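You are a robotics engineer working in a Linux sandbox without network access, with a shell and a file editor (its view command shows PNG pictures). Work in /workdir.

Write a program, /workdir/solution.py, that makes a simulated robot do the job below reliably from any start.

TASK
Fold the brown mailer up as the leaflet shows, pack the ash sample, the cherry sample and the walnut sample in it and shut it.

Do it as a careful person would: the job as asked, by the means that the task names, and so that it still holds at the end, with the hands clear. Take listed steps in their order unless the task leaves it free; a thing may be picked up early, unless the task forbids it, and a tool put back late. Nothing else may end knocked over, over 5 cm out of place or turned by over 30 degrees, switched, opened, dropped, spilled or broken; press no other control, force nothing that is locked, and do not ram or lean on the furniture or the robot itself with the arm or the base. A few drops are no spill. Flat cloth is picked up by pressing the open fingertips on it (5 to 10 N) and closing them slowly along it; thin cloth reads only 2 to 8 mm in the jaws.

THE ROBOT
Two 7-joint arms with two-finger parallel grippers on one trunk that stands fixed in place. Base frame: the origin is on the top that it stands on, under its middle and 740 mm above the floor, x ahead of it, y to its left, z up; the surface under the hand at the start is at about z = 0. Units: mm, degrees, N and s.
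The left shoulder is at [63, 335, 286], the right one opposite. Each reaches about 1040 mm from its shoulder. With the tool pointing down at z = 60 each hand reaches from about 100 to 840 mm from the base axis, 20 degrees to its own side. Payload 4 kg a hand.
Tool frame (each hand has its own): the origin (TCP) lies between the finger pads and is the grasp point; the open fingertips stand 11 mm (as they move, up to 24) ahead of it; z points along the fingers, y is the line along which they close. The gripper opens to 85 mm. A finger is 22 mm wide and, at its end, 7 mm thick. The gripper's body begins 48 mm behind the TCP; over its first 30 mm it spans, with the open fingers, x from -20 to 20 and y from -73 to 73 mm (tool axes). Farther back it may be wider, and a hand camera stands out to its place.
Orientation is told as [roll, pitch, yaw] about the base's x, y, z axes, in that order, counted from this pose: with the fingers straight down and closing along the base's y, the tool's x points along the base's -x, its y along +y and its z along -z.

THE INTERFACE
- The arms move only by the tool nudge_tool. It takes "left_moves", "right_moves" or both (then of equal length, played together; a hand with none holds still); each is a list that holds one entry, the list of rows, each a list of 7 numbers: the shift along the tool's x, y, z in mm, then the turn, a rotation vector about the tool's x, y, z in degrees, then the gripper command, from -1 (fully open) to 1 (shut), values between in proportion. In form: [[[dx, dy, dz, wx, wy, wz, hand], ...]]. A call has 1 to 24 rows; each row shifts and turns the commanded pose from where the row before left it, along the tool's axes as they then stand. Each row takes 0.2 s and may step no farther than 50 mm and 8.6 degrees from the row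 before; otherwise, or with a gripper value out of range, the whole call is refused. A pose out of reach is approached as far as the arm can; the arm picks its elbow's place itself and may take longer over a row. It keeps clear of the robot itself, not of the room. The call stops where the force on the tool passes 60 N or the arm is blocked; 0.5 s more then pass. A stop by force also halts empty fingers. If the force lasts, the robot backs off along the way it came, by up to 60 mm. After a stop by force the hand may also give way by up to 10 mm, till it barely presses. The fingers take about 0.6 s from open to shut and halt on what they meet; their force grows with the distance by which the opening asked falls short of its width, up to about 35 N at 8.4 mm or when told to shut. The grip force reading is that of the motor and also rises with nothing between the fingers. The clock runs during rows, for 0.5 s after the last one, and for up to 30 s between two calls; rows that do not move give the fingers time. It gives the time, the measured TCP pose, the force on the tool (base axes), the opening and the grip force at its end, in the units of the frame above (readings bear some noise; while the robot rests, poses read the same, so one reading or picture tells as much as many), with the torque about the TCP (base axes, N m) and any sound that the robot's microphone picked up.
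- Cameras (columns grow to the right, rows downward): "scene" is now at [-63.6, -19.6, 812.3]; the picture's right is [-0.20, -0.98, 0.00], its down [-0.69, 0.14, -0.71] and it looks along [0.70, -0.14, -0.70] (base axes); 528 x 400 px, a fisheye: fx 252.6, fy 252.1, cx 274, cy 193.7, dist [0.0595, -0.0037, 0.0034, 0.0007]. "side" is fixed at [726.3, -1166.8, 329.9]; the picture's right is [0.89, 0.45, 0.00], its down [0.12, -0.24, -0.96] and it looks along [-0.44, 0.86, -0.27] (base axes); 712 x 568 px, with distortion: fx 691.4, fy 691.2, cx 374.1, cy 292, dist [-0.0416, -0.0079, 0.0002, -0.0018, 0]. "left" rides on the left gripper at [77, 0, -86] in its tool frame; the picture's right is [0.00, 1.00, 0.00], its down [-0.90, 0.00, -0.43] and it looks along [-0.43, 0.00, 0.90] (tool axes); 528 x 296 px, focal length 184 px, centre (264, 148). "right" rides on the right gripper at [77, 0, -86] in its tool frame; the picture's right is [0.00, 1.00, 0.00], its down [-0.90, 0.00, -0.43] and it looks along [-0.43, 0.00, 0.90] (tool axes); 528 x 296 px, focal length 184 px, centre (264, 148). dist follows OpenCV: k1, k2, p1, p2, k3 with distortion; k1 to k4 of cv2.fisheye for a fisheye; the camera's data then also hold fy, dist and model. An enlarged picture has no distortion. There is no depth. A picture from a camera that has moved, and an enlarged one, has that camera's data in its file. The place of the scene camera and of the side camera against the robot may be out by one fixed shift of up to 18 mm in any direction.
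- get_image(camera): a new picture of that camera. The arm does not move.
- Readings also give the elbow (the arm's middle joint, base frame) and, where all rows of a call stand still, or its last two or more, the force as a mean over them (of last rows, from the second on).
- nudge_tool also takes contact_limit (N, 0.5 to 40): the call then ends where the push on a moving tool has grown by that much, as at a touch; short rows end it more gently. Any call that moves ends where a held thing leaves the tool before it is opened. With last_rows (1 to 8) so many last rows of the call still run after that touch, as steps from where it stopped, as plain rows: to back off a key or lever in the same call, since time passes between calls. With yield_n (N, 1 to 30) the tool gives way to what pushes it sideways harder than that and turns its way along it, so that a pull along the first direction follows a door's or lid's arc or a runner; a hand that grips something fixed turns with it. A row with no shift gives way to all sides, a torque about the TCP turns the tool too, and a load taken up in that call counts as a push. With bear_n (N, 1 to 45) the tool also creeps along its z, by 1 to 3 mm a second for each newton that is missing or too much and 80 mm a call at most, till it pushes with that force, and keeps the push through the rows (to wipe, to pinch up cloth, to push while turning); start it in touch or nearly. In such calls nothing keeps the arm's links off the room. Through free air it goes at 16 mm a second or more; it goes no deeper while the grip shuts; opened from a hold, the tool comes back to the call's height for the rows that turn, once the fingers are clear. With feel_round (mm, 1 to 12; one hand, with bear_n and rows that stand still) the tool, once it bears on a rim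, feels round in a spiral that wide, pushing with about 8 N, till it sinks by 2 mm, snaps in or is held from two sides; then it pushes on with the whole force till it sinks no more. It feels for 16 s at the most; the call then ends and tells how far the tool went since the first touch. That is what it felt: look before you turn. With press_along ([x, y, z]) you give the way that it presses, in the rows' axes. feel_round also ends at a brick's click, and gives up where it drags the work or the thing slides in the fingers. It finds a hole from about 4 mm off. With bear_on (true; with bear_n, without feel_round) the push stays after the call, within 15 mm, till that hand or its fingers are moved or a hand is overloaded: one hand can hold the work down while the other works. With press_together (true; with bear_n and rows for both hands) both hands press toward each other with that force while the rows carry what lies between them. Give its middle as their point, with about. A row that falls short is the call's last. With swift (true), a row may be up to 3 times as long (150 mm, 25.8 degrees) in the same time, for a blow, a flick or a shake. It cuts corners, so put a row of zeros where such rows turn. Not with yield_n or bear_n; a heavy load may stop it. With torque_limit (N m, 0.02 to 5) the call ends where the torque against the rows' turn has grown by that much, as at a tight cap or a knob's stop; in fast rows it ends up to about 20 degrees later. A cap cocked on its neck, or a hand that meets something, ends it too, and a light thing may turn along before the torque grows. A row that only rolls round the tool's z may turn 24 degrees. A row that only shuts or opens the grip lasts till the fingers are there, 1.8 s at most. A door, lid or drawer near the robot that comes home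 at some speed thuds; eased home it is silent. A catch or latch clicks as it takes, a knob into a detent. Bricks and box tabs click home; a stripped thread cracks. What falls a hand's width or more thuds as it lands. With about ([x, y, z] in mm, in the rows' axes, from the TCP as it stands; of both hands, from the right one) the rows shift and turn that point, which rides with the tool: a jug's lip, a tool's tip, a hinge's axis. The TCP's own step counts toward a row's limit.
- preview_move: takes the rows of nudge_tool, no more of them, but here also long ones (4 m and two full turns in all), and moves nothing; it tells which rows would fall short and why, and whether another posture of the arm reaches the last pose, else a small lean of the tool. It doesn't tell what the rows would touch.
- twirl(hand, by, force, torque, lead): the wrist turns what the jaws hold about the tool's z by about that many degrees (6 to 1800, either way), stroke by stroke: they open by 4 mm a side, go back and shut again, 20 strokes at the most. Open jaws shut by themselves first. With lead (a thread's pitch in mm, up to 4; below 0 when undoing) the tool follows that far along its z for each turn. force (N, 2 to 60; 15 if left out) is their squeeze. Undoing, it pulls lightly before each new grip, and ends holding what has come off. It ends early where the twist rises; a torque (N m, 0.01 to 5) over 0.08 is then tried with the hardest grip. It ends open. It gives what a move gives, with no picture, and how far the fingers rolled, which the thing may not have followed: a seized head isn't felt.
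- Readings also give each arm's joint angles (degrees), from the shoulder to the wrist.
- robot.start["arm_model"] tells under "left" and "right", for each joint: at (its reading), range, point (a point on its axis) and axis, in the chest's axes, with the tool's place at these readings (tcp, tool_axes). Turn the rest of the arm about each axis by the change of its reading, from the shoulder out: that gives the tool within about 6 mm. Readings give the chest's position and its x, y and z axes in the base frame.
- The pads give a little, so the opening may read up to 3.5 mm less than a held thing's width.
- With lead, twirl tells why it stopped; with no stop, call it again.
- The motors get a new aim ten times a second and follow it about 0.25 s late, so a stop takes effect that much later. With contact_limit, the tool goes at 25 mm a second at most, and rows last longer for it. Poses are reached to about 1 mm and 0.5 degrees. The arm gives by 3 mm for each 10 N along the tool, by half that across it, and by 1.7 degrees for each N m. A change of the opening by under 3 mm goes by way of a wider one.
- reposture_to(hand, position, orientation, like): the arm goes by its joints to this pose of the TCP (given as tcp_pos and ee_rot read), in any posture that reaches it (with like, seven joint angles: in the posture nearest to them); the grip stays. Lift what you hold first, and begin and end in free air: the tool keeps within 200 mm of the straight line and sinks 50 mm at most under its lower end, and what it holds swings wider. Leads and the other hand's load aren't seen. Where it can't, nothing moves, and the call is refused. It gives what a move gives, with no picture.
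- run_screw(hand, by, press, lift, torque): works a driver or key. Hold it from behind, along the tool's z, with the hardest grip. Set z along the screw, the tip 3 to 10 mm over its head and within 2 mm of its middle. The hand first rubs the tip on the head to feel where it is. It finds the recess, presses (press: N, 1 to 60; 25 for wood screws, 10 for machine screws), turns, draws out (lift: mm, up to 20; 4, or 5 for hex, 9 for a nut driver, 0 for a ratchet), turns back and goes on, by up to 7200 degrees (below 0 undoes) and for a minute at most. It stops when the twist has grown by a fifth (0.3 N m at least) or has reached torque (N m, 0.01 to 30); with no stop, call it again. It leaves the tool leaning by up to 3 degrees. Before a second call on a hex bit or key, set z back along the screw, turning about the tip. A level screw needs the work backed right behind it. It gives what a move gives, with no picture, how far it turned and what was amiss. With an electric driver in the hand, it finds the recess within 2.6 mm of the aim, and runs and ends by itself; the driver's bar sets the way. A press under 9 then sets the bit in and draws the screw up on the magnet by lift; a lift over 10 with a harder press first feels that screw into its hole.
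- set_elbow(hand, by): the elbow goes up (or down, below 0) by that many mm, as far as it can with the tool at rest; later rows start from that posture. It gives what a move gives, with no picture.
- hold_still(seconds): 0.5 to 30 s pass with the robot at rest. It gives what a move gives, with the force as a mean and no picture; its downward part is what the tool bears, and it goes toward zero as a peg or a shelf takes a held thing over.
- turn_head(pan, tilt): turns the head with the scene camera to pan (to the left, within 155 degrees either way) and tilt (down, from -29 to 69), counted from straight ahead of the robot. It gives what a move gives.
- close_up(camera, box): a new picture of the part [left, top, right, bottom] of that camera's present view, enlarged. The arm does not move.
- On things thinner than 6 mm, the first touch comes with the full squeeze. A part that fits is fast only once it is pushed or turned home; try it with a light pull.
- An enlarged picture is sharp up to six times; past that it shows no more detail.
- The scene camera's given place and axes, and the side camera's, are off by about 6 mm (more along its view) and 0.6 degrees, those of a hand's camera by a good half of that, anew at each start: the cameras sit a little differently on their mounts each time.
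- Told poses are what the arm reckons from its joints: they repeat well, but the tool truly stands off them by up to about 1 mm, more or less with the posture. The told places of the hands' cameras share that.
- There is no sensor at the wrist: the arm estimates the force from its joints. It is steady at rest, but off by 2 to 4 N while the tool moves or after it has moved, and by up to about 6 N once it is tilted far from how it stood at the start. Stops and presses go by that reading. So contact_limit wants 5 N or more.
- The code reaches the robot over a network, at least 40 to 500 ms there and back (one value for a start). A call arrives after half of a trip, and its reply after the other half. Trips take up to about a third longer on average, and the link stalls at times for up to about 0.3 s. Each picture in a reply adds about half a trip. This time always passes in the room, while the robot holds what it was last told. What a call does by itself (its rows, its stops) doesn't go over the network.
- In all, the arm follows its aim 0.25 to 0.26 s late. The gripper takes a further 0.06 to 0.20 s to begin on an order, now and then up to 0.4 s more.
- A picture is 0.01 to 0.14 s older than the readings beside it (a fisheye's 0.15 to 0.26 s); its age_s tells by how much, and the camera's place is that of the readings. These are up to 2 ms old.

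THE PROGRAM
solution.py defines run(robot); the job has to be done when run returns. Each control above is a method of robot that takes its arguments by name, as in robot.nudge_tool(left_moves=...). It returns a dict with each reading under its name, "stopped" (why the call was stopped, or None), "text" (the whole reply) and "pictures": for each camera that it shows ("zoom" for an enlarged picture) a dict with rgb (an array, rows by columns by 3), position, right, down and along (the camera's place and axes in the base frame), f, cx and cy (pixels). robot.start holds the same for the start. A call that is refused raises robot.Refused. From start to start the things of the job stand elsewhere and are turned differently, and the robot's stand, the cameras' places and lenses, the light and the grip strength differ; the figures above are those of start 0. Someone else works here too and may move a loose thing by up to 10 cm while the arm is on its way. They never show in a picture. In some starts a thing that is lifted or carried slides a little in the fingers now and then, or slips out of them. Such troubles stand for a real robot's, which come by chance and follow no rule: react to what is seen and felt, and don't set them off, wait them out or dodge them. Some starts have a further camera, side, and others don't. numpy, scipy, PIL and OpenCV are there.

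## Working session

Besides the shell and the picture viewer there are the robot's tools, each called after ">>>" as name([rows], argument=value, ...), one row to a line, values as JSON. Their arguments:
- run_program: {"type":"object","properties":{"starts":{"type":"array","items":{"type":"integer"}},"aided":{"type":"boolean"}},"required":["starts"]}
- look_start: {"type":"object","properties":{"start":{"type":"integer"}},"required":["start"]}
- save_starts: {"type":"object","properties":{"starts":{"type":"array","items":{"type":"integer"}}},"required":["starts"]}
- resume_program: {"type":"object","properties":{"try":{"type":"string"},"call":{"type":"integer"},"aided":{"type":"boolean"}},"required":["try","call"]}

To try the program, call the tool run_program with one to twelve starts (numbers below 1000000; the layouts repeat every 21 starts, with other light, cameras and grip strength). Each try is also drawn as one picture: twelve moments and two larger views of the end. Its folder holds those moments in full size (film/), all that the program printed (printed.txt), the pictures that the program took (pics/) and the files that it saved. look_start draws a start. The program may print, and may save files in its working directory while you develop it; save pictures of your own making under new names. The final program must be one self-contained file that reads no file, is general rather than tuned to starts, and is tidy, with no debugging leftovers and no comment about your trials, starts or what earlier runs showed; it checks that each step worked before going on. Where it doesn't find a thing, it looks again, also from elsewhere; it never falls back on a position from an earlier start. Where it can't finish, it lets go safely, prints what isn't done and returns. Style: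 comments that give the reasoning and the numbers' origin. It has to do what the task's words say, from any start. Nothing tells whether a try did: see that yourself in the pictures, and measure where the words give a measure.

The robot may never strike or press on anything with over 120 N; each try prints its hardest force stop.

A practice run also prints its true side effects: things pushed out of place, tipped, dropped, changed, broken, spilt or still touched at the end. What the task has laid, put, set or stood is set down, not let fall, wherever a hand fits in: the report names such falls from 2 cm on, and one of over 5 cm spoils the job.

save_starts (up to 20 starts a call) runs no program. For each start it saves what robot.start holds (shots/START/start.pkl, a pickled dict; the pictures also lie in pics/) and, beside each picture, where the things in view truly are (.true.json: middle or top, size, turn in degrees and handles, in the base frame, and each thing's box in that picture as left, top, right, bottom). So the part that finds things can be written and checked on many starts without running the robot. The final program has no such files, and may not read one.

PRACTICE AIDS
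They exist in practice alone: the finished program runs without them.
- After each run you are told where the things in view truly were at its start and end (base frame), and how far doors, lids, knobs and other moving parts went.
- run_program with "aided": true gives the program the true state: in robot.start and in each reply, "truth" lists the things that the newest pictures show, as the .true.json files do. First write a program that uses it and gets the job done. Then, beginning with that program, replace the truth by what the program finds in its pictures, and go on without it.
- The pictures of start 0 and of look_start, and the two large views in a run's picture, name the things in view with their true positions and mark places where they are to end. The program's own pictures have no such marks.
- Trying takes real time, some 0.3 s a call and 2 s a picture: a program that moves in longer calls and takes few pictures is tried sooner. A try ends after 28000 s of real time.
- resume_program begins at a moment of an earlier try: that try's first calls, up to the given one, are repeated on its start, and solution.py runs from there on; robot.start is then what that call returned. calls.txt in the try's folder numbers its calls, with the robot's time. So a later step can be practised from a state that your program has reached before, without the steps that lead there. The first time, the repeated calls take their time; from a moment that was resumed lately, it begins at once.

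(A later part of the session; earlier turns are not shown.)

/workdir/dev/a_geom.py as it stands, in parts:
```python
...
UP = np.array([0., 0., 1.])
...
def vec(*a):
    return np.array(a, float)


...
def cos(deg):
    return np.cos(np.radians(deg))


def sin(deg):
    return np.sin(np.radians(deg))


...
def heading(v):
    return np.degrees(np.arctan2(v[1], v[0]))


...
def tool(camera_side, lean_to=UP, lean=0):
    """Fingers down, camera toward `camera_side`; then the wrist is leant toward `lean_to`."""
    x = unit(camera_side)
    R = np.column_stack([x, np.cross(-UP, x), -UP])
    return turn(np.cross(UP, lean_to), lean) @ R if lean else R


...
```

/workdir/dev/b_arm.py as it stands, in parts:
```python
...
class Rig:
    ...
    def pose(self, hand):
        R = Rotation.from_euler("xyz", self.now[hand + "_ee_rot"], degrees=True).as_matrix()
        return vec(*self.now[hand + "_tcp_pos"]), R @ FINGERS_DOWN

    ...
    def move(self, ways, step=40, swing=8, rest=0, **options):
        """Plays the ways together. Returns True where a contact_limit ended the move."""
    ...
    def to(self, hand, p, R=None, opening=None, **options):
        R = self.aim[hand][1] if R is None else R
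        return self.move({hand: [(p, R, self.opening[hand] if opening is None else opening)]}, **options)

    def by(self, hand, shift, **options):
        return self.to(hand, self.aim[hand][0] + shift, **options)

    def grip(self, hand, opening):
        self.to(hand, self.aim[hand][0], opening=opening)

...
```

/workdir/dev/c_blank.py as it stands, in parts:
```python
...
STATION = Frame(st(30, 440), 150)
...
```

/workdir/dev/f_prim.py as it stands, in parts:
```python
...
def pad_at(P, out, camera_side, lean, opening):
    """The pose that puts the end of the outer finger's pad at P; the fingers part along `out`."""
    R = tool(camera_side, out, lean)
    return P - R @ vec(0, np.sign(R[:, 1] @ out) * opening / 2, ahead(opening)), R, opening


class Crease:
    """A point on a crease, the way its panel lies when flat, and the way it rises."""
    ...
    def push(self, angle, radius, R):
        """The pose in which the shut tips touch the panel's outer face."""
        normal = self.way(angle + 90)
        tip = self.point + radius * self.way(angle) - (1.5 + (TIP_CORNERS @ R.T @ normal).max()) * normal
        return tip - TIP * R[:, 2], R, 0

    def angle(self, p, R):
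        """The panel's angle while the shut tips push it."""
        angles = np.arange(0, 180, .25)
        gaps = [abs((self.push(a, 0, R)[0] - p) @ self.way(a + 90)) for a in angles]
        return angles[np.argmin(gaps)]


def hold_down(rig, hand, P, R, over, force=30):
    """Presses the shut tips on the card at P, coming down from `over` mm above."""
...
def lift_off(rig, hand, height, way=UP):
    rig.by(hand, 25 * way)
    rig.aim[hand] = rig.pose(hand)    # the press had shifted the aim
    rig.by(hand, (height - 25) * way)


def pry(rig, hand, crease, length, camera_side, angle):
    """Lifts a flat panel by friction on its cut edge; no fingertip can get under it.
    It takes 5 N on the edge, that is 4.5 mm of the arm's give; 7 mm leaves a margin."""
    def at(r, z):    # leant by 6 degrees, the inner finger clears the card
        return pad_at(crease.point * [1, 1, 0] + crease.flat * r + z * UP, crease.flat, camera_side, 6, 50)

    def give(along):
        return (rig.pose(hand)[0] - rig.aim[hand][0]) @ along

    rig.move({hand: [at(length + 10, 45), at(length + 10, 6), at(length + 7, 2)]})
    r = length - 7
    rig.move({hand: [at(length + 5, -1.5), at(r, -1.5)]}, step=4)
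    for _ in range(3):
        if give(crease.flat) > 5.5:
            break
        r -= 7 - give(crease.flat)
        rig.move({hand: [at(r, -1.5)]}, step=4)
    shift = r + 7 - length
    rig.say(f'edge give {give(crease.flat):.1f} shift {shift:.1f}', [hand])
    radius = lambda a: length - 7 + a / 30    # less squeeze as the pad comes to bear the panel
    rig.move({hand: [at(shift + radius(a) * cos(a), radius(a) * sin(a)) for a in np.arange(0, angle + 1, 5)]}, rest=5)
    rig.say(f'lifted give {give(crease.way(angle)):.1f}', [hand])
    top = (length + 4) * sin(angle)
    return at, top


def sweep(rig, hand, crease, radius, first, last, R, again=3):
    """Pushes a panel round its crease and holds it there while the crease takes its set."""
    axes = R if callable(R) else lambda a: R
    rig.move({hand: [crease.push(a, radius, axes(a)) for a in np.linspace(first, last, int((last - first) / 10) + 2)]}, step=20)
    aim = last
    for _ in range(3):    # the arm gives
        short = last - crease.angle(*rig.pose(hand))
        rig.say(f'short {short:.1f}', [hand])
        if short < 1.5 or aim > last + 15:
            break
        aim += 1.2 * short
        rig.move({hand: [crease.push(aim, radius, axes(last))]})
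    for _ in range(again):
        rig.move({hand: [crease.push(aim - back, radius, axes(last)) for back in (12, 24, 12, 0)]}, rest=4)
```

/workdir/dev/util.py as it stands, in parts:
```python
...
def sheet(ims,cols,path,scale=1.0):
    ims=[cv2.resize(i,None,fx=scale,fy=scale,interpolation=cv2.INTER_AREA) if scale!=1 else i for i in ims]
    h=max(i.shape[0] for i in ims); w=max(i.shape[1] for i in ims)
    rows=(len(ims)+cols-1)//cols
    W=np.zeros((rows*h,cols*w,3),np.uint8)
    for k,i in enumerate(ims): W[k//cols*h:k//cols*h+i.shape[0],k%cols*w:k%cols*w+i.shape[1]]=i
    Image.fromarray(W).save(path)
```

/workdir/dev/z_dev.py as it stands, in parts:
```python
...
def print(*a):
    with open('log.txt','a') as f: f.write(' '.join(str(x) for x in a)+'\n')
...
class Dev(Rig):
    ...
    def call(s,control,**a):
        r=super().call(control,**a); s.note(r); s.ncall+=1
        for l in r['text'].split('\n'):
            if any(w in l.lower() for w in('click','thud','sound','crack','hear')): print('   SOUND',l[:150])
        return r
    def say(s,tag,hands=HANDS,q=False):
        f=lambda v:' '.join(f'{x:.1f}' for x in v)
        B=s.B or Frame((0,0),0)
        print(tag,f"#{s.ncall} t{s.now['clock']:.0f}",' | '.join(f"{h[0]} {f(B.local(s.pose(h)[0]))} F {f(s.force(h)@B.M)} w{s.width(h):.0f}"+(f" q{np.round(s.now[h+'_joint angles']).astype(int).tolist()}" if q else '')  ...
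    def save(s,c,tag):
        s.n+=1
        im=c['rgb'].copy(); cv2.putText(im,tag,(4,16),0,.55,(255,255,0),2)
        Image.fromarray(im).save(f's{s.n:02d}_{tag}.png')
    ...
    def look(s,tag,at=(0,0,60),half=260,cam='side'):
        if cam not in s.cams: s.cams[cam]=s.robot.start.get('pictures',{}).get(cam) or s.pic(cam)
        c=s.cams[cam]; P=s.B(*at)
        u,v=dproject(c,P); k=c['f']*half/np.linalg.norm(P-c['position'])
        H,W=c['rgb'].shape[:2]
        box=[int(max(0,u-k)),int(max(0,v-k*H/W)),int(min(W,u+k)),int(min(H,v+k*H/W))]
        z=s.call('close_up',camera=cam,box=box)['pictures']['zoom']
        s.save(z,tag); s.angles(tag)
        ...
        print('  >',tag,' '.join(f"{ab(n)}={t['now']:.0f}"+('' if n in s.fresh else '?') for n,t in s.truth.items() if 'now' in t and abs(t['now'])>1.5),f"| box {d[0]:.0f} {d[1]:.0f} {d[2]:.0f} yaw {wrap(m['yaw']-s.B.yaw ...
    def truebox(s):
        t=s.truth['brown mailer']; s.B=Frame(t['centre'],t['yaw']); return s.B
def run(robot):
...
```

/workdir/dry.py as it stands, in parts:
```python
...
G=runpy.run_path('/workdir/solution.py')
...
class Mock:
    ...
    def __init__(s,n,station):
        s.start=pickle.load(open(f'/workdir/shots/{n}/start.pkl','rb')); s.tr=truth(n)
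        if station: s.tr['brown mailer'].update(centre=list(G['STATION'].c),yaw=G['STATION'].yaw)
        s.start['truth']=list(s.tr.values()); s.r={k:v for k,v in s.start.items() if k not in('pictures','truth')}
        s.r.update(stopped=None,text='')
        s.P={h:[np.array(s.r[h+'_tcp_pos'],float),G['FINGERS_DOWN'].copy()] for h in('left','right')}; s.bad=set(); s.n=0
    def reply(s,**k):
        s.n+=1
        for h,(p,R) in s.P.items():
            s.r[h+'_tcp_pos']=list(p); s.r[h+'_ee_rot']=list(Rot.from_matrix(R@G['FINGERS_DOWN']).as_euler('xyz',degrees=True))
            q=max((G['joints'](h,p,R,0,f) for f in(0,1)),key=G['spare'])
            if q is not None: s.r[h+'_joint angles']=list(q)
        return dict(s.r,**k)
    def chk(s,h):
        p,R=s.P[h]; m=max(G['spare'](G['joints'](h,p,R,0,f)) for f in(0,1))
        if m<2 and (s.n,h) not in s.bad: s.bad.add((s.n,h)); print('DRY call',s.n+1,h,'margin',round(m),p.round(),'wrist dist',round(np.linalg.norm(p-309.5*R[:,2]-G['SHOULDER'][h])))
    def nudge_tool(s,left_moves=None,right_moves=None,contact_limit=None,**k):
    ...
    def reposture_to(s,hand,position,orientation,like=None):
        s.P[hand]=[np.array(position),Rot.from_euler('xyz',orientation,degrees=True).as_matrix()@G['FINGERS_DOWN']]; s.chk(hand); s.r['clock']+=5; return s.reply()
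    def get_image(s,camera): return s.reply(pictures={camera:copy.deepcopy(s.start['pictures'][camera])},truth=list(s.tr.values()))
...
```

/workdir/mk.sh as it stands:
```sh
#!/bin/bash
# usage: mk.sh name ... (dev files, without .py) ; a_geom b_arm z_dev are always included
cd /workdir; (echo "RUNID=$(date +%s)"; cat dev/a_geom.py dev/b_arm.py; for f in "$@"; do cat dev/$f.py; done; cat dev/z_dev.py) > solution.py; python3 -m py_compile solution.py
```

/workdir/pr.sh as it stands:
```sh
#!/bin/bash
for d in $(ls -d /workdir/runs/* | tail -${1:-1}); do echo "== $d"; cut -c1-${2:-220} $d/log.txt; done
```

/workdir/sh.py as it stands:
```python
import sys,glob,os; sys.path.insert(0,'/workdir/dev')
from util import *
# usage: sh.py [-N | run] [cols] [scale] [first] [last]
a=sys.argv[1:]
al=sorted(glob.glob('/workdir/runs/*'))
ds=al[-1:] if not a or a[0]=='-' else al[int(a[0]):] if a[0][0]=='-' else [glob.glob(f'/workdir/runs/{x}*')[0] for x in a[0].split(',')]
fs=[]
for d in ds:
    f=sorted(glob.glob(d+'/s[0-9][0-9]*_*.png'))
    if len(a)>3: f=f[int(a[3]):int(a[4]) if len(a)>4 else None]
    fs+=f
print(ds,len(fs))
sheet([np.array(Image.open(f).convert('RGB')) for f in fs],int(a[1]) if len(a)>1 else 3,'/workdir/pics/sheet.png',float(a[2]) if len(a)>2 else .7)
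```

>>> run_program(starts=[17], aided=true)

```text
start 17: the program ran to its end; ended at 200 s after 103 calls; force stops 1, the hardest at 60 N; side effects: sample box is still touched; sample box left inner is still touched; picture: runs/031_start17/film.png
truly, at the start (base frame, mm): brown mailer middle [282.0, -366.0, 2.0], turned -170.0 degrees; ash sample middle [453.0, -730.0, 8.0], turned 83.0 degrees; brown mailer inside top [282.0, -370.0, 3.0], turned -170.0 degrees; cherry sample middle [518.0, -658.0, 8.0], turned 145.0 degrees; walnut sample middle [663.0, -526.0, 8.0], turned -173.0 degrees; leaflet middle [531.0, -78.0, 133.0], turned -41.0 degrees; brown mailer left lid wing middle [432.0, -532.0, 2.0], turned to 0.0 degrees (shut 90.0, open 0.0); brown mailer left front ear middle [390.0, -249.0, 2.0], turned to -0.0 degrees (shut 90.0, open 0.0); brown mailer lid middle [316.0, -553.0, 2.0], turned to 0.0 degrees (shut 90.0, open 0.0); brown mailer left back ear middle [424.0, -436.0, 2.0], turned to 0.0 degrees (shut 90.0, open 0.0); brown mailer tuck flap middle [333.0, -642.0, 2.0], turned to -0.0 degrees (shut 90.0, open 0.0); brown mailer back wall middle [299.0, -460.0, 2.0], turned to -0.0 degrees (shut 90.0, open 0.0); brown mailer front wall middle [264.0, -272.0, 2.0], turned to 0.0 degrees (shut 90.0, open 0.0); brown mailer left outer wall middle [417.0, -341.0, 2.0], turned to 0.0 degrees (shut 90.0, open 0.0); brown mailer right lid wing middle [200.0, -575.0, 2.0], turned to 0.0 degrees (shut 90.0, open 0.0); brown mailer left wall top middle [455.0, -334.0, 2.0], turned to 0.0 degrees (shut 90.0, open 0.0)
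truly, at the end (base frame, mm): brown mailer middle [340.0, -299.0, 2.0], turned 150.0 degrees; ash sample middle [453.0, -730.0, 8.0], turned 83.0 degrees; brown mailer inside top [338.0, -302.0, 3.0], turned 150.0 degrees; cherry sample middle [518.0, -658.0, 8.0], turned 145.0 degrees; walnut sample middle [663.0, -526.0, 8.0], turned -173.0 degrees; brown mailer left inner wall middle [391.0, -328.0, 94.0], turned to -40.2 degrees (shut 90.0, open 0.0); brown mailer left wall top middle [390.0, -327.0, 58.0], turned to -4.3 degrees (shut 90.0, open 0.0); brown mailer left outer wall middle [411.0, -339.0, 28.0], turned to 129.3 degrees (shut 90.0, open 0.0); brown mailer right outer wall middle [220.0, -231.0, 2.0], turned to 0.2 degrees (shut 90.0, open 0.0); brown mailer left back ear middle [366.0, -407.0, 32.0], turned to 149.3 degrees (shut 90.0, open 0.0); brown mailer right front ear middle [275.0, -154.0, 8.0], turned to -0.0 degrees (shut 90.0, open 0.0); brown mailer right wall top middle [187.0, -212.0, 2.0], turned to -0.1 degrees (shut 90.0, open 0.0); brown mailer front wall middle [387.0, -216.0, 8.0], turned to 10.7 degrees (shut 90.0, open 0.0); brown mailer right back ear middle [185.0, -314.0, 19.0], turned to -2.8 degrees (shut 90.0, open 0.0); brown mailer back wall middle [295.0, -378.0, 21.0], turned to 33.2 degrees (shut 90.0, open 0.0); brown mailer left front ear middle [497.0, -280.0, 8.0], turned to -0.1 degrees (shut 90.0, open 0.0)
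truly, parts that move: brown mailer left lid wing turns from 90 (shut) to 0 (open) degrees: 0 at the start, 0 to 0.1 on the way, 0 at the end; brown mailer left front ear turns from 90 (shut) to 0 (open) degrees: -0 at the start, -0.6 to -0 on the way, -0.1 at the end; brown mailer lid turns from 90 (shut) to 0 (open) degrees: 0 at the start, -57.7 to 15.1 on the way, -25.1 at the end; brown mailer left back ear turns from 90 (shut) to 0 (open) degrees: 0 at the start, -27.9 to 161.9 on the way, 149.3 at the end; brown mailer tuck flap turns from 90 (shut) to 0 (open) degrees: -0 at the start, -0 to 66.6 on the way, 33.7 at the end; brown mailer back wall turns from 90 (shut) to 0 (open) degrees: -0 at the start, -0 to 147.1 on the way, 33.2 at the end; brown mailer front wall turns from 90 (shut) to 0 (open) degrees: 0 at the start, 0 to 11 on the way, 10.7 at the end; brown mailer left outer wall turns from 90 (shut) to 0 (open) degrees: 0 at the start, 0 to 129.3 on the way, 129.3 at the end
```

```bash
cd /workdir && ./pr.sh 1 | cut -c1-220; python3 sh.py - 5 .4 1
```

```text
== /workdir/runs/031_start17
(('front', -1), ('tuck', 1)) #7 t27 l -173.2 -80.8 95.5 F -1.4 1.9 -1.0 w0 q[55, 69, 3, 28, -3, 74, -24] | r 108.7 256.7 96.3 F -0.1 0.4 -0.2 w0 q[-59, 19, 13, 136, -6, 36, 47]
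  > stroke  | box 10 17 2 yaw 9 tilt 0
(('front', -1), ('tuck', 1)) #12 t33 l -173.0 -80.6 95.7 F -1.4 -0.2 -1.1 w0 q[55, 69, 2, 28, -2, 74, -24] | r 108.5 256.8 95.5 F -0.1 -0.4 0.1 w0 q[-59, 19, 13, 136, -7, 36, 48]
  > stroke  | box -0 1 2 yaw 3 tilt 0
(('front', 1), ('tuck', -1)) #17 t41 l 174.8 -75.2 94.8 F -0.4 -0.0 1.0 w0 q[72, 38, 1, 94, -1, 48, -40] | r -109.2 257.2 94.4 F 0.5 -0.5 0.2 w0 q[-37, 24, 11, 125, -8, 32, 23]
  > stroke  | box 1 2 2 yaw 0 tilt 0
edge give 6.4 shift 0.0 #25 t53 l -70.1 -106.3 23.6 F -0.9 -8.6 1.9 w51
lifted give 1.1 #26 t58 l -69.4 -50.8 87.1 F -0.7 -0.8 0.3 w50
short 0.5 #29 t65 l 55.3 -27.8 57.6 F -1.8 -0.3 0.9 w0
  > front fro=9 | box 0 0 2 yaw 0 tilt 0
  > free fro=9 | box 0 0 2 yaw 0 tilt 0
hold #41 t85 l -51.5 -29.6 28.1 F 7.1 -6.4 28.8 w0 q[62, 66, 14, 49, -27, 62, -105] | r -70.5 288.7 111.0 F -0.3 1.5 -0.4 w0 q[-67, 26, 2, 120, -22, 49, 56]
edge give 7.0 shift 0.0 #43 t90 r -56.2 288.8 23.2 F 0.3 15.2 0.4 w53
lifted give 5.1 #44 t94 r -57.1 250.3 80.6 F -0.6 7.7 8.2 w51
  > pried tuc=67 fro=9 | box -3 -1 2 yaw 0 tilt 0
  > scooped lid=15 tuc=54 bac=69 fro=9 | box -4 0 2 yaw 0 tilt 0
  > free lid=2 tuc=33 bac=26 fro=9 | box -4 0 2 yaw 0 tilt 0
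  > in lid=5 tuc=33 bac=50 fro=9 | box -4 0 2 yaw 0 tilt 0
short 9.0 #55 t116 r -70.1 40.7 54.5 F 0.7 13.7 13.3 w0
short 1.2 #56 t116 r -70.0 36.8 49.8 F 0.7 16.6 21.4 w0
  > back lid=-58 Lbacear=-28 tuc=26 bac=147 fro=9 | box -4 -0 2 yaw 0 tilt 0
held #60 t123 l -54.3 -30.4 28.1 F 4.5 -7.6 28.6 w0 q[62, 66, 14, 50, -27, 61, -105] | r -69.9 34.3 48.3 F 2.0 12.0 16.5 w0 q[-62, 48, -21, 134, -66, 30, 81]
  > free lid=-25 Lbacear=-11 tuc=34 bac=79 fro=9 | box -4 -0 2 yaw 0 tilt 0
EARS #68 t134 l 64.8 -8.1 27.4 F 9.1 -7.7 30.5 w0 q[74, 56, 16, 72, -25, 51, -110] | r -260.0 200.7 119.7 F 0.6 1.2 1.2 w0 q[-65, 56, -8, 82, -40, 79, 50]
short -1.2 #70 t142 r -80.6 25.6 29.6 F -1.8 -2.3 -1.1 w0
  > ear lid=-25? Lbacear=147 tuc=34? bac=68 fro=9 Rbacear=-11 | box -1 2 2 yaw 0 tilt 0
  > free lid=-25? Lbacear=86 tuc=34? bac=68 fro=9 Rbacear=-11 | box -1 2 2 yaw 0 tilt 0
short -0.2 #79 t160 r -81.0 -25.9 29.3 F -0.5 -0.6 -0.2 w0
  > ear lid=-25? Lbacear=86 tuc=34? bac=68 fro=9 Rbacear=-11 | box -1 2 2 yaw 0 tilt 0
  > free lid=-25? Lbacear=86 tuc=34? bac=68 fro=9 Rbacear=-11 | box -1 2 2 yaw 0 tilt 0
SIDE #86 t170 l 63.3 -6.9 27.5 F 6.0 -5.2 29.3 w0 q[74, 56, 16, 72, -25, 50, -110] | r -221.0 -0.7 98.8 F -0.4 0.0 0.0 w0 q[-28, 65, -16, 54, -9, 100, 58]
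edge give 6.5 shift 0.0 #88 t174 r -221.7 1.3 24.1 F -12.6 -1.2 -0.3 w52
lifted give 4.3 #89 t179 r -177.4 1.4 87.7 F -4.5 0.6 6.2 w51
  > pried lid=-25? Lbacear=86 tuc=34? bac=68 fro=9 Ltop=10 Linn=61 Rbacear=-11 | box -1 1 2 yaw 0 tilt 0
  > scooped lid=-25? Lbacear=86 tuc=34? bac=68 fro=9 Lout=54 Ltop=9 Linn=53 Rbacear=-11 | box -1 1 2 yaw 0 tilt 0
  > free lid=-25? Lbacear=86 tuc=34? bac=68 fro=9 Lout=25 Linn=30 Rbacear=-11 | box -1 1 2 yaw 0 tilt 0
  > up lid=-25? Lbacear=125 tuc=34? bac=67 fro=9 Lout=101 Ltop=-11 Linn=-41 Rbacear=-11 | box 0 1 2 yaw 0 tilt 0
up #98 t193 r -101.2 -3.5 89.2 F -3.6 0.5 4.5 w66 q[-22, 64, -18, 71, -3, 98, 67]
  > roll90 lid=-25? Lbacear=154 tuc=34? bac=60 fro=9 Lout=112 Ltop=-5 Linn=-44 Rbacear=-8 | box 0 1 2 yaw 0 tilt 0
roll #100 t196 r -90.2 -3.6 83.9 F -3.5 -0.5 9.6 w60
  > roll135 lid=-25? Lbacear=161 tuc=34? bac=43 fro=9 Lout=126 Linn=-51 Rbacear=-4 | box 0 1 2 yaw 0 tilt 0
roll #102 t198 r -81.8 -3.0 78.3 F 6.3 4.3 33.6 w44
Traceback (most recent call last):
  File "solution.py", line 607, in run
    try: main(Dev(robot))
         ~~~~^^^^^^^^^^^^
  File "solution.py", line 549, in main
    side_wall(b,'right',b.truebox(),-1)
    ~~~~~~~~~^^^^^^^^^^^^^^^^^^^^^^^^^^
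  File "solution.py", line 538, in side_wall
    b.move({h:poses},step=10,swing=5); lk(f'roll{phi}'); b.say('roll',[h])
    ~~~~~~^^^^^^^^^^^^^^^^^^^^^^^^^^^
  File "solution.py", line 192, in move
    raise Trouble("the %s hand stopped short: %s" % (" and ".join(ways), reply["stopped"] or "out of reach"))
<run_path>.Trouble: the right hand stopped short: stopped in row 2 (right hand): the force on the tool passed its limit at 60 N (the readings are from after the stop); the commanded pose is now the measured one

['/workdir/runs/031_start17'] 20
```

View /workdir/pics/sheet.png

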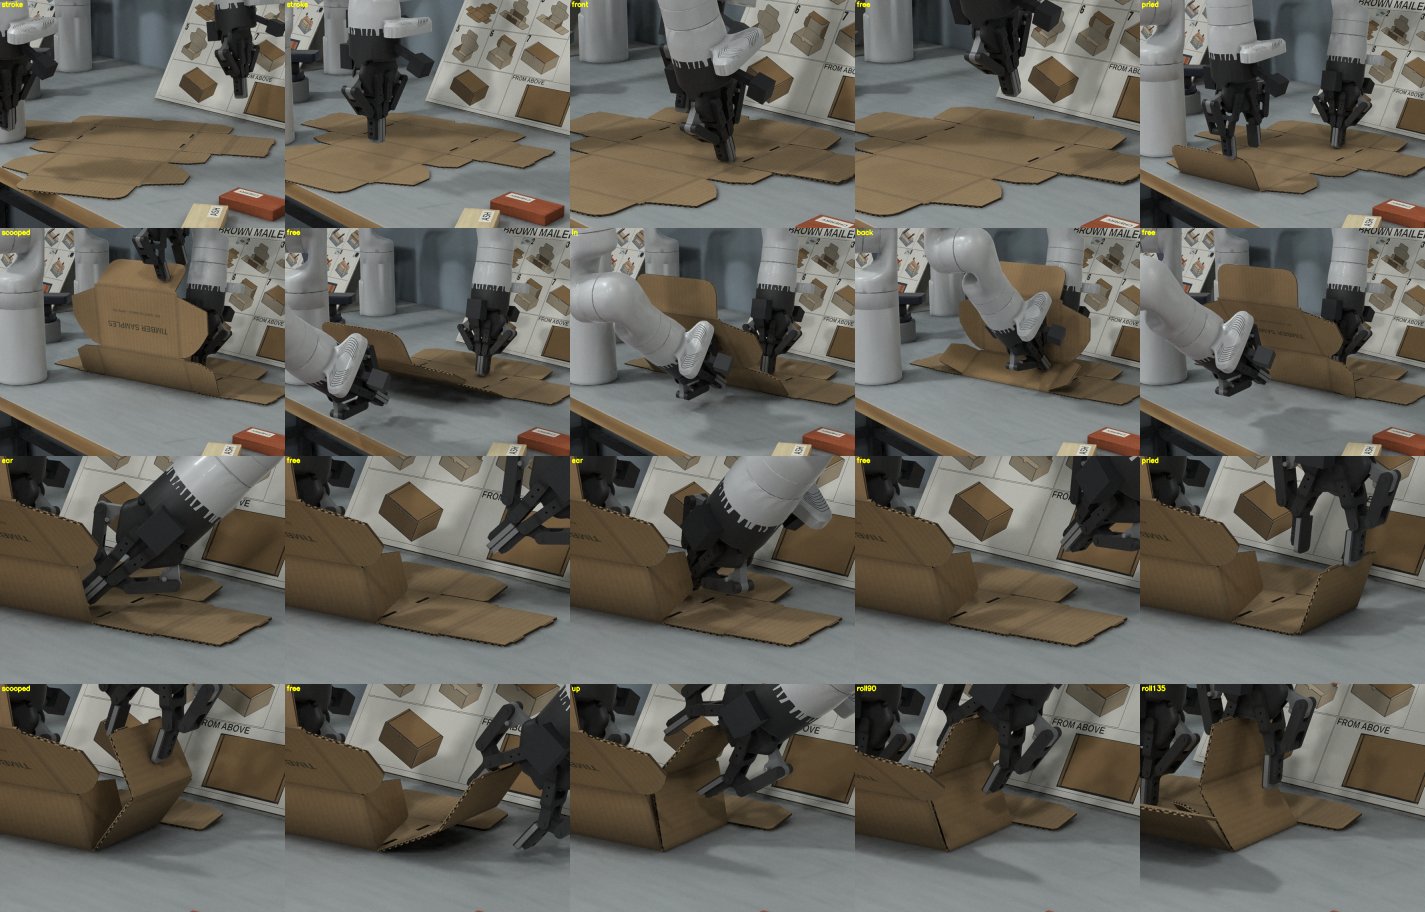

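```bash
cd /workdir && cat sh.py; ls runs/031_start17; sed -n 15,30p runs/031_start17/calls.txt | cut -c1-150; python3 - <<'E'
from PIL import Image
import glob
fs=sorted(glob.glob('runs/031_start17/s1[12]_*.png'))
ims=[Image.open(f) for f in fs]
W=sum(i.width for i in ims); s=Image.new('RGB',(W,ims[0].height)); x=0
for i in ims: s.paste(i,(x,0)); x+=i.width
s.save('pics/sheet.png')
E
```

```text
import sys,glob,os; sys.path.insert(0,'/workdir/dev')
from util import *
# usage: sh.py [-N | run] [cols] [scale] [first] [last]
a=sys.argv[1:]
al=sorted(glob.glob('/workdir/runs/*'))
ds=al[-1:] if not a or a[0]=='-' else al[int(a[0]):] if a[0][0]=='-' else [glob.glob(f'/workdir/runs/{x}*')[0] for x in a[0].split(',')]
fs=[]
for d in ds:
    f=sorted(glob.glob(d+'/s[0-9][0-9]*_*.png'))
    if len(a)>3: f=f[int(a[3]):int(a[4]) if len(a)>4 else None]
    fs+=f
print(ds,len(fs))
sheet([np.array(Image.open(f).convert('RGB')) for f in fs],int(a[1]) if len(a)>1 else 3,'/workdir/pics/sheet.png',float(a[2]) if len(a)>2 else .7)
calls.txt
film
film.png
log.txt
pics
printed.txt
s01_stroke.png
s02_stroke.png
s03_stroke.png
s04_front.png
s05_free.png
s06_pried.png
s07_scooped.png
s08_free.png
s09_in.png
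s10_back.png
s11_free.png
s12_ear.png
s13_free.png
s14_ear.png
s15_free.png
s16_pried.png
s17_scooped.png
s18_free.png
s19_up.png
s20_roll90.png
s21_roll135.png
solution.py
15 38.0 s nudge_tool
16 39.7 s nudge_tool
17 41.1 s nudge_tool
18 41.3 s close_up
19 43.5 s nudge_tool
20 45.1 s nudge_tool
21 46.4 s nudge_tool
22 47.8 s nudge_tool
23 49.0 s nudge_tool
24 51.1 s nudge_tool
25 52.7 s nudge_tool
26 57.8 s nudge_tool
27 59.0 s nudge_tool
28 60.9 s nudge_tool
29 64.6 s nudge_tool
30 66.9 s nudge_tool
```

View /workdir/pics/sheet.png

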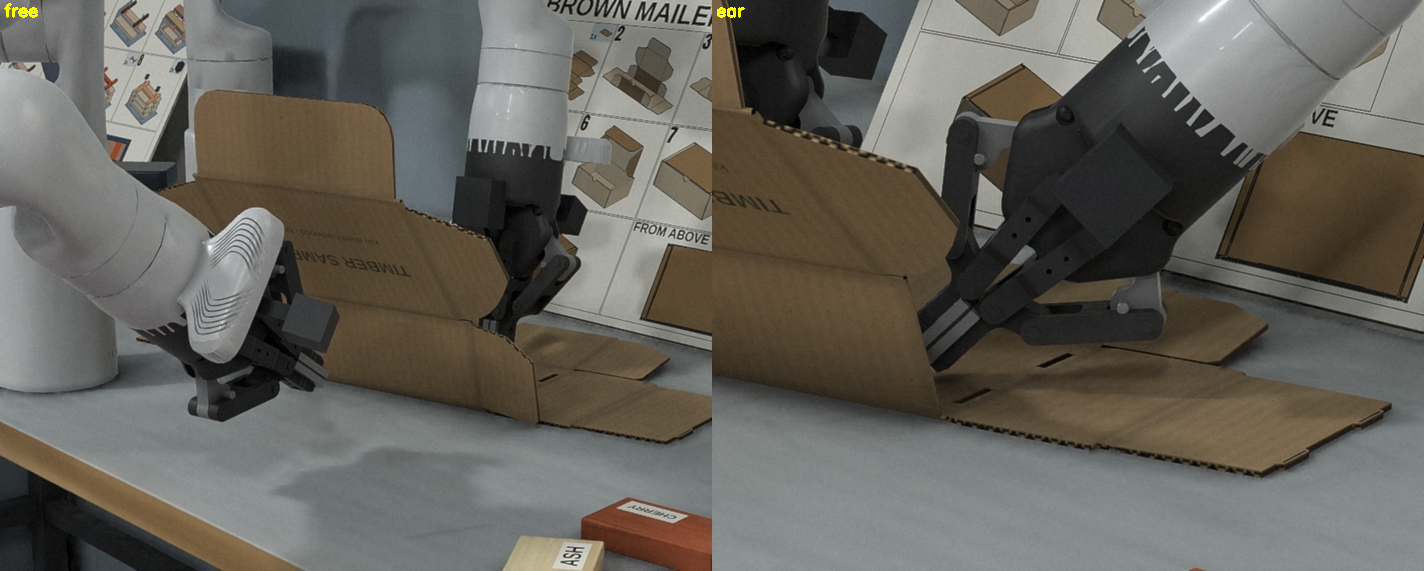

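```bash
cd /workdir
python3 - <<'E'
s=open('/workdir/dev/f_prim.py').read()
s=s.replace("def pry(rig, hand, crease, length, camera_side, angle):","def pry(rig, hand, crease, length, camera_side, angle, squeeze=10):")
s=s.replace("r = length - 7\n","r = length - squeeze\n").replace("> 5.5:","> squeeze - 1.5:").replace("r -= 7 - give","r -= squeeze - give").replace("shift = r + 7 - length","shift = r + squeeze - length")
s=s.replace("radius = lambda a: length - 7 + a / 30","radius = lambda a: length - np.interp(a, (25, 60), (squeeze, 5))")
s=s.replace("again=3","again=0")
open('/workdir/dev/f_prim.py','w').write(s)
E
cat > dev/e17.py <<'E'
def main(b):
    b.B=STATION; b.look('s'); B=b.truebox(); U,V=B.U,B.V; lk=lambda t:b.look(t,at=(0,0,60),half=200)
    b.move({'right':[(b.aim['right'][0]+30*UP,tool(-B.U),0),(B(-75,120,110),tool(-B.U))]})
    hold_down(b,'right',B(-75,50,3),tool(-U,V,20),70)
    h='left'; b.to(h,B(120,-140,100))
    at,top=pry(b,h,Crease(B(-70,-61.5,1.5),-V),68,-U,80); lk('pried')
    b.move({h:[at(25,top),at(75,top+10)]}); lk('free')
    c=Crease(B(55,-61.5,1.5),-V); R=tool(-U,-V,15)
    b.move({h:[(B(55,-150,105),R,0),c.push(20,82,R)]})
    first=25
    for last,mode in((120,''),(120,''),(120,'still'),(120,'rows'),(145,''),(145,'rows'),(158,'')):
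        sweep(b,h,c,52,first,last,R); first=45
        if mode=='still': b.call('hold_still',seconds=10)
        if mode=='rows':
            for i in range(2): b.move({h:[b.aim[h]]},rest=23)
        lk('held'+mode)
        b.move({h:[c.push(a,54,R) for a in np.arange(last-12,44,-12)]}); lk('free')
E
./mk.sh c_blank d_steer f_prim e17 && timeout 300 python3 dry.py 17 1
```

```text
ok
calls 50 clock 89
```

>>> resume_program(try="031_start17", call=18, aided=true)

```text
start 17: the program ran to its end; ended at 140 s after 52 calls; force stops 0; side effects: sample box is still touched; picture: runs/032_start17/film.png
truly, at the start (base frame, mm): brown mailer middle [282.0, -366.0, 2.0], turned -170.0 degrees; ash sample middle [453.0, -730.0, 8.0], turned 83.0 degrees; brown mailer inside top [282.0, -370.0, 3.0], turned -170.0 degrees; cherry sample middle [518.0, -658.0, 8.0], turned 145.0 degrees; walnut sample middle [663.0, -526.0, 8.0], turned -173.0 degrees; leaflet middle [531.0, -78.0, 133.0], turned -41.0 degrees; brown mailer left lid wing middle [432.0, -532.0, 2.0], turned to 0.0 degrees (shut 90.0, open 0.0); brown mailer left front ear middle [390.0, -249.0, 2.0], turned to -0.0 degrees (shut 90.0, open 0.0); brown mailer lid middle [316.0, -553.0, 2.0], turned to 0.0 degrees (shut 90.0, open 0.0); brown mailer left back ear middle [424.0, -436.0, 2.0], turned to 0.0 degrees (shut 90.0, open 0.0); brown mailer tuck flap middle [333.0, -642.0, 2.0], turned to -0.0 degrees (shut 90.0, open 0.0); brown mailer back wall middle [299.0, -460.0, 2.0], turned to -0.0 degrees (shut 90.0, open 0.0); brown mailer front wall middle [264.0, -272.0, 2.0], turned to 0.0 degrees (shut 90.0, open 0.0); brown mailer left outer wall middle [417.0, -341.0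, 2.0], turned to 0.0 degrees (shut 90.0, open 0.0); brown mailer right lid wing middle [200.0, -575.0, 2.0], turned to 0.0 degrees (shut 90.0, open 0.0); brown mailer left wall top middle [455.0, -334.0, 2.0], turned to 0.0 degrees (shut 90.0, open 0.0)
truly, at the end (base frame, mm): brown mailer middle [329.0, -293.0, 2.0], turned 151.0 degrees; ash sample middle [453.0, -730.0, 8.0], turned 83.0 degrees; brown mailer inside top [327.0, -296.0, 3.0], turned 151.0 degrees; cherry sample middle [518.0, -658.0, 8.0], turned 145.0 degrees; walnut sample middle [663.0, -526.0, 8.0], turned -173.0 degrees; brown mailer left back ear middle [395.0, -437.0, 2.0], turned to 0.1 degrees (shut 90.0, open 0.0); brown mailer front wall middle [359.0, -239.0, 36.0], turned to 90.8 degrees (shut 90.0, open 0.0); brown mailer right front ear middle [260.0, -166.0, 35.0], turned to -36.6 degrees (shut 90.0, open 0.0); brown mailer back wall middle [283.0, -377.0, 2.0], turned to 0.1 degrees (shut 90.0, open 0.0); brown mailer left outer wall middle [450.0, -360.0, 2.0], turned to 0.2 degrees (shut 90.0, open 0.0); brown mailer left wall top middle [483.0, -378.0, 2.0], turned to 0.0 degrees (shut 90.0, open 0.0); brown mailer left front ear middle [474.0, -284.0, 35.0], turned to -36.6 degrees (shut 90.0, open 0.0); brown mailer left lid wing middle [340.0, -517.0, 2.0], turned to 0.1 degrees (shut 90.0, open 0.0); brown mailer left inner wall middle [516.0, -396.0, 2.0], turned to 0.2 degrees (shut 90.0, open 0.0); brown mailer lid middle [237.0, -460.0, 2.0], turned to -0.1 degrees (shut 90.0, open 0.0); brown mailer right outer wall middle [209.0, -226.0, 2.0], turned to 0.0 degrees (shut 90.0, open 0.0)
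truly, parts that move: brown mailer left lid wing turns from 90 (shut) to 0 (open) degrees: 0 at the start, 0 to 0.1 on the way, 0.1 at the end; brown mailer left front ear turns from 90 (shut) to 0 (open) degrees: -0 at the start, -75.2 to -0 on the way, -36.6 at the end; brown mailer lid turns from 90 (shut) to 0 (open) degrees: 0 at the start, -0.2 to 0 on the way, -0.1 at the end; brown mailer left back ear turns from 90 (shut) to 0 (open) degrees: 0 at the start, 0 to 0.1 on the way, 0.1 at the end; brown mailer tuck flap turns from 90 (shut) to 0 (open) degrees: -0 at the start, -0 to 0.3 on the way, 0.3 at the end; brown mailer back wall turns from 90 (shut) to 0 (open) degrees: -0 at the start, -0 to 0.2 on the way, 0.1 at the end; brown mailer front wall turns from 90 (shut) to 0 (open) degrees: 0 at the start, 0 to 160.5 on the way, 90.8 at the end; brown mailer left outer wall turns from 90 (shut) to 0 (open) degrees: 0 at the start, 0 to 0.7 on the way, 0.2 at the end
```

```bash
cd /workdir && ./pr.sh 1 | cut -c1-160
```

```text
== /workdir/runs/032_start17
  > s  | box 1 2 2 yaw 0 tilt 0
edge give 8.7 shift 0.0 #9 t53 l -70.5 -105.5 23.2 F 1.7 -11.0 4.7 w52
lifted give 5.8 #10 t58 l -71.1 -52.7 90.9 F 1.2 -6.9 7.4 w51
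  > pried fro=76 | box 0 0 2 yaw 0 tilt 0
  > free fro=39 | box 0 0 2 yaw 0 tilt 0
short 1.5 #15 t66 l 54.9 -48.5 72.9 F -2.3 -3.6 0.6 w0
short -0.2 #16 t66 l 54.8 -46.7 72.7 F -0.8 -4.4 1.1 w0
  > held fro=118 | box 0 1 2 yaw 1 tilt 0
  > free fro=62 | box 0 1 2 yaw 1 tilt 0
short 1.2 #20 t72 l 55.0 -48.3 72.9 F -2.7 -2.9 0.7 w0
  > held fro=116 | box 0 1 2 yaw 1 tilt 0
  > free fro=64 | box 0 1 2 yaw 1 tilt 0
short 1.0 #24 t77 l 54.9 -48.1 72.5 F -1.5 -3.5 0.5 w0
  > heldstill fro=116 | box 0 1 2 yaw 1 tilt 0
  > free fro=68 | box 0 1 2 yaw 1 tilt 0
short 1.2 #29 t93 l 54.9 -48.5 72.4 F -2.7 -3.4 0.5 w0
  > heldrows fro=116 | box 0 1 2 yaw 1 tilt 0
  > free fro=68 | box 0 1 2 yaw 1 tilt 0
short 4.0 #35 t110 l 54.9 -30.5 60.0 F 0.5 -6.5 4.6 w0
short 0.2 #36 t111 l 54.9 -28.0 57.2 F 1.0 -8.1 5.8 w0
  > held Rfroear=-13 fro=141 Lfroear=-13 | box 0 1 2 yaw 1 tilt 0
  > free fro=77 | box 0 1 2 yaw 1 tilt 0
short 3.8 #40 t117 l 54.5 -30.3 59.9 F -1.4 -7.4 4.3 w0
short 0.2 #41 t118 l 54.6 -27.8 57.4 F 0.6 -7.4 7.9 w0
  > heldrows Rfroear=-14 fro=142 Lfroear=-14 | box 1 3 2 yaw 1 tilt 0
  > free fro=84 | box 1 3 2 yaw 1 tilt 0
short 9.5 #47 t135 l 54.9 -25.6 54.2 F 4.1 -12.3 16.3 w0
short 2.8 #48 t136 l 54.8 -22.1 48.4 F 6.4 -13.1 21.8 w0
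short -4.2 #49 t137 l 54.8 -18.8 42.0 F 2.1 -7.7 16.0 w0
  > held Rfroear=-75 fro=160 Lfroear=-75 | box 1 3 2 yaw 1 tilt 0
  > free Rfroear=-37 fro=91 Lfroear=-37 | box 1 3 2 yaw 1 tilt 0
```

```bash
cd /workdir
python3 - <<'E'
s=open('/workdir/dev/f_prim.py').read()
i=s.index('def sweep(')
s=s[:i]+'''def sweep(rig, hand, crease, radius, first, last, R, sink=0):
    """Pushes a panel round its crease and holds it there while the crease takes its set."""
    axes = R if callable(R) else lambda a: R

    def at(a):
        p, R, w = crease.push(a, radius, axes(min(a, last)))
        return p - sink * (a - first) / (last - first) * UP, R, w

    rig.move({hand: [at(a) for a in np.linspace(first, last, int((last - first) / 10) + 2)]}, step=20)
    aim = last
    for _ in range(3):    # the arm gives
        short = last - crease.angle(*rig.pose(hand))
        rig.say(f'short {short:.1f}', [hand]) #dev
        if short < 1.5 or aim > last + 15:
            break
        aim += short
        rig.move({hand: [at(aim)]})
    rig.call("hold_still", seconds=9)
    return at
'''
s=s.replace("shift:.1f}', [hand])","shift:.1f}', [hand]) #dev").replace("(angle)):.1f}', [hand])","(angle)):.1f}', [hand]) #dev")
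open('/workdir/dev/f_prim.py','w').write(s)
s=open('/workdir/dry.py').read()
s=s.replace("""        p,R=s.P[h]; m=max(G['spare'](G['joints'](h,p,R,0,f)) for f in(0,1))
""","""        p,R=s.P[h]; qs=[G['joints'](h,p,R,0,f) for f in(0,1)]
        if h not in s.flip: s.flip[h]=int(np.argmax([G['spare'](q) for q in qs])); s.q.pop(h,None)
        q=qs[s.flip[h]]; m=G['spare'](q)
        if q is not None:
            if h in s.q and abs(q-s.q[h]).max()>45: print('DRY call',s.n+1,h,'jump',s.q[h].round(),q.round())
            s.q[h]=q
""").replace("s.bad=set(); s.n=0","s.bad=set(); s.n=0; s.flip={}; s.q={}").replace("G['FINGERS_DOWN']]; s.chk(hand)","G['FINGERS_DOWN']]; s.flip.pop(hand,None); s.chk(hand)").replace("p.round(),'wrist dist'","p.round(),None if q is None else q.round(),'wrist dist'")
s=s.replace("""    def reply(s,**k):""","""    def setbox(s,F): s.tr['brown mailer'].update(centre=list(F.c),yaw=F.yaw)
    def reply(s,**k):""")
open('/workdir/dry.py','w').write(s)
s=open('/workdir/dev/z_dev.py').read()
s=s.replace("    def truebox(s):\n","    def truebox(s,expect=None):\n        if expect is not None:\n            s.B=expect\n            if hasattr(s.robot,'setbox'): s.robot.setbox(expect)\n            s.look('box')\n")
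open('/workdir/dev/z_dev.py','w').write(s)
E
cat > dev/g_fold.py <<'E'
# ---------------------------------------------------------------- folding: walls, ears and sides

def scoop(rig, hand, crease, camera_side, start, radii, last, lean):
    """Raises a whole chain of panels with the open pad, from under its pried-up end."""
    def at(a, r, lean_now=None):
        return pad_at(crease.point + r * crease.way(a), crease.flat, camera_side,
                      lean - a / 4 if lean_now is None else lean_now, 50)

    def low(r, z):
        return pad_at(crease.point * [1, 1, 0] + r * crease.flat + z * UP, crease.flat, camera_side, lean, 50)

    rig.move({hand: [low(start + 15, 45), low(start + 10, 8)]})
    rig.move({hand: [low(radii[0], 8)] + [at(a, np.interp(a, (10, last), radii)) for a in np.linspace(10, last, 12)]},
             step=20, rest=5)
    return at


def front_wall(rig, B):
    U, V, hand = B.U, B.V, "left"
    lk = lambda t: rig.look(t, at=(0, 0, 60), half=200) #dev
    hold_down(rig, "right", B(-75, 50, 3), tool(-U, V, 20), 70)
    rig.to(hand, B(120, -140, 100))
    at, top = pry(rig, hand, Crease(B(-70, -61.5, 1.5), -V), 68, -U, 80)
    rig.move({hand: [at(25, top), at(75, top + 10)]})
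    crease, R = Crease(B(55, -61.5, 1.5), -V), tool(-U, -V, 15)
    rig.move({hand: [(B(55, -150, 105), R, 0), crease.push(20, 82, R)]})
    sweep(rig, hand, crease, 52, 25, 150, R)
    lk('front') #dev
    rig.move({hand: [crease.push(a, 56, R) for a in range(135, 65, -13)] + [(B(55, -110, 130), R)]})
    lift_off(rig, "right", 100)
    lk('free') #dev


def back_wall(rig, B):
    U, V, hand = B.U, B.V, "right"
    lk = lambda t: rig.look(t, at=(0, 90, 100), half=260) #dev
    rig.to(hand, B(-70, 290, 110))
    hold_down(rig, "left", B(-50, -20, 3), tool(-V, -V, 9), 110)
    at, top = pry(rig, hand, Crease(B(-55, 250.4, 1.5), V), 61, -U, 70, squeeze=7)
    rig.move({hand: [at(30, top), at(80, top)]})
    crease = Crease(B(-60, 61.5, 1.5), V)
    at = scoop(rig, hand, crease, -U, 250, (212, 200), 85, 45)

    def R(a):
        return tool(-U, V, 55 - max(a - 30, 0) / 12)

    rig.move({hand: [at(70, 215), at(55, 245), at(42, 285, 45), crease.push(22, 285, R(0)), crease.push(12, 200, R(0))]})
    rig.move({hand: [crease.push(18, 110, R(0)), crease.push(32, 62, R(0))]}, step=25)
    crease = Crease(B(-70, 61.5, 1.5), V)
    sweep(rig, hand, crease, 52, 42, 151, R)
    lk('back') #dev
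    rig.move({hand: [crease.push(a, 55, R(a)) for a in range(135, 55, -13)] + [crease.push(15, 170, R(0))]})
    lk('free') #dev


def ear(rig, hand, B, side, end):
    out, inward = side * B.U, -end * B.V
    lk = lambda t: rig.look(t, at=(side * 110, 0, 60), half=190) #dev
    crease = Crease(B(side * 100, end * 62.3, 34), out, inward)

    def R(a):
        slant = 20 if end < 0 else np.interp(a, (0, 120), (-5, 25))
        way = out * cos(slant) + inward * sin(slant)
        return tool(side * np.cross(way, UP), way, 40)

    p = crease.push(-40, 55, R(0))
    rig.move({hand: [(p[0] + 60 * out + 60 * UP, p[1], 0), (p[0] + 30 * out, p[1]), p]})
    at = sweep(rig, hand, crease, 44, -30, 154, R, sink=16)
    lk('ear') #dev
    rig.move({hand: [at(a) for a in range(140, 60, -15)] + [crease.push(60, 70, R(60))]})
    rig.by(hand, 70 * out + 50 * UP)
    lk('free') #dev


def side_wall(rig, hand, B, side):
    out, camera_side = side * B.U, -B.V
    lk = lambda t: rig.look(t, at=(side * 110, 0, 60), half=170) #dev
    at, top = pry(rig, hand, Crease(B(side * 175.8, 0, 1.5), out), 69, camera_side, 75, squeeze=8)
    rig.move({hand: [at(32, top), at(85, top)]})
    crease = Crease(B(side * 103, 0, 1.5), out)
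    at = scoop(rig, hand, crease, camera_side, 142, (102, 92), 70, 36)

    def fork(x, z, lean, opening):
        return pad_at(B(side * (103 - x), 0, z), out, camera_side, lean, opening)

    rig.move({hand: [at(58, 100), at(50, 160, 20), fork(-185, 70, 20, 66), fork(-170, 16, 25, 66), fork(-135, 14, 35, 66)]})
    lk('under') #dev
    rig.move({hand: [fork(-47 * cos(a) - 1.5 * sin(a), 1.5 + 47 * sin(a), 40 + a / 6, 66) for a in range(15, 91, 15)]}, step=20)
    lk('up') #dev
    for way in ([(60, 47), (75, 47), (90, 47)], [(105, 47), (120, 46), (135, 42)], [(150, 38), (165, 37)]):
        poses = []
        for bend, z in way:
            across = vec(7.2 * sin(bend / 2) + 45 * sin(bend) - 1.5 * cos(bend) + 1.5,
                         70.7 + 7.2 * cos(bend / 2) + 45 * cos(bend) + 1.5 * sin(bend) - z)
            poses.append(fork(-1.5, z, max(0, heading(across)), np.linalg.norm(across)))
        rig.move({hand: poses}, step=10, swing=5)
        lk(f'roll{bend}'); rig.say('roll', [hand]) #dev
    rig.move({hand: [fork(-1.5, 37, 0, 15), fork(-1.5, 37, 0, 10)]})
    rig.grip(hand, 0)
    lk('pinch'); rig.say('pinch', [hand]) #dev


E
cat > dev/e18.py <<'E'
def main(b):
    B=b.truebox(STATION)
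    b.move({'right':[(b.aim['right'][0]+30*UP,tool(-B.U),0),(B(-75,120,110),tool(-B.U))]})
    front_wall(b,B); B=b.truebox(); back_wall(b,B); B=b.truebox()
    lift_off(b,'left',25); hold_down(b,'left',B(65,-5,3),tool(-B.V,-B.V,8),22)
    b.to('right',B(-260,200,80)); b.look('moved'); b.say('EARS')
    ear(b,'right',B,-1,1); ear(b,'right',B,-1,-1); b.say('SIDE')
    side_wall(b,'right',b.truebox(),-1)
    b.grip('right',30); b.by('right',80*UP); b.look('free')
E
./mk.sh c_blank d_steer f_prim g_fold e18 && timeout 300 python3 dry.py 17 1
```

```text
ok
calls 89 clock 146
```

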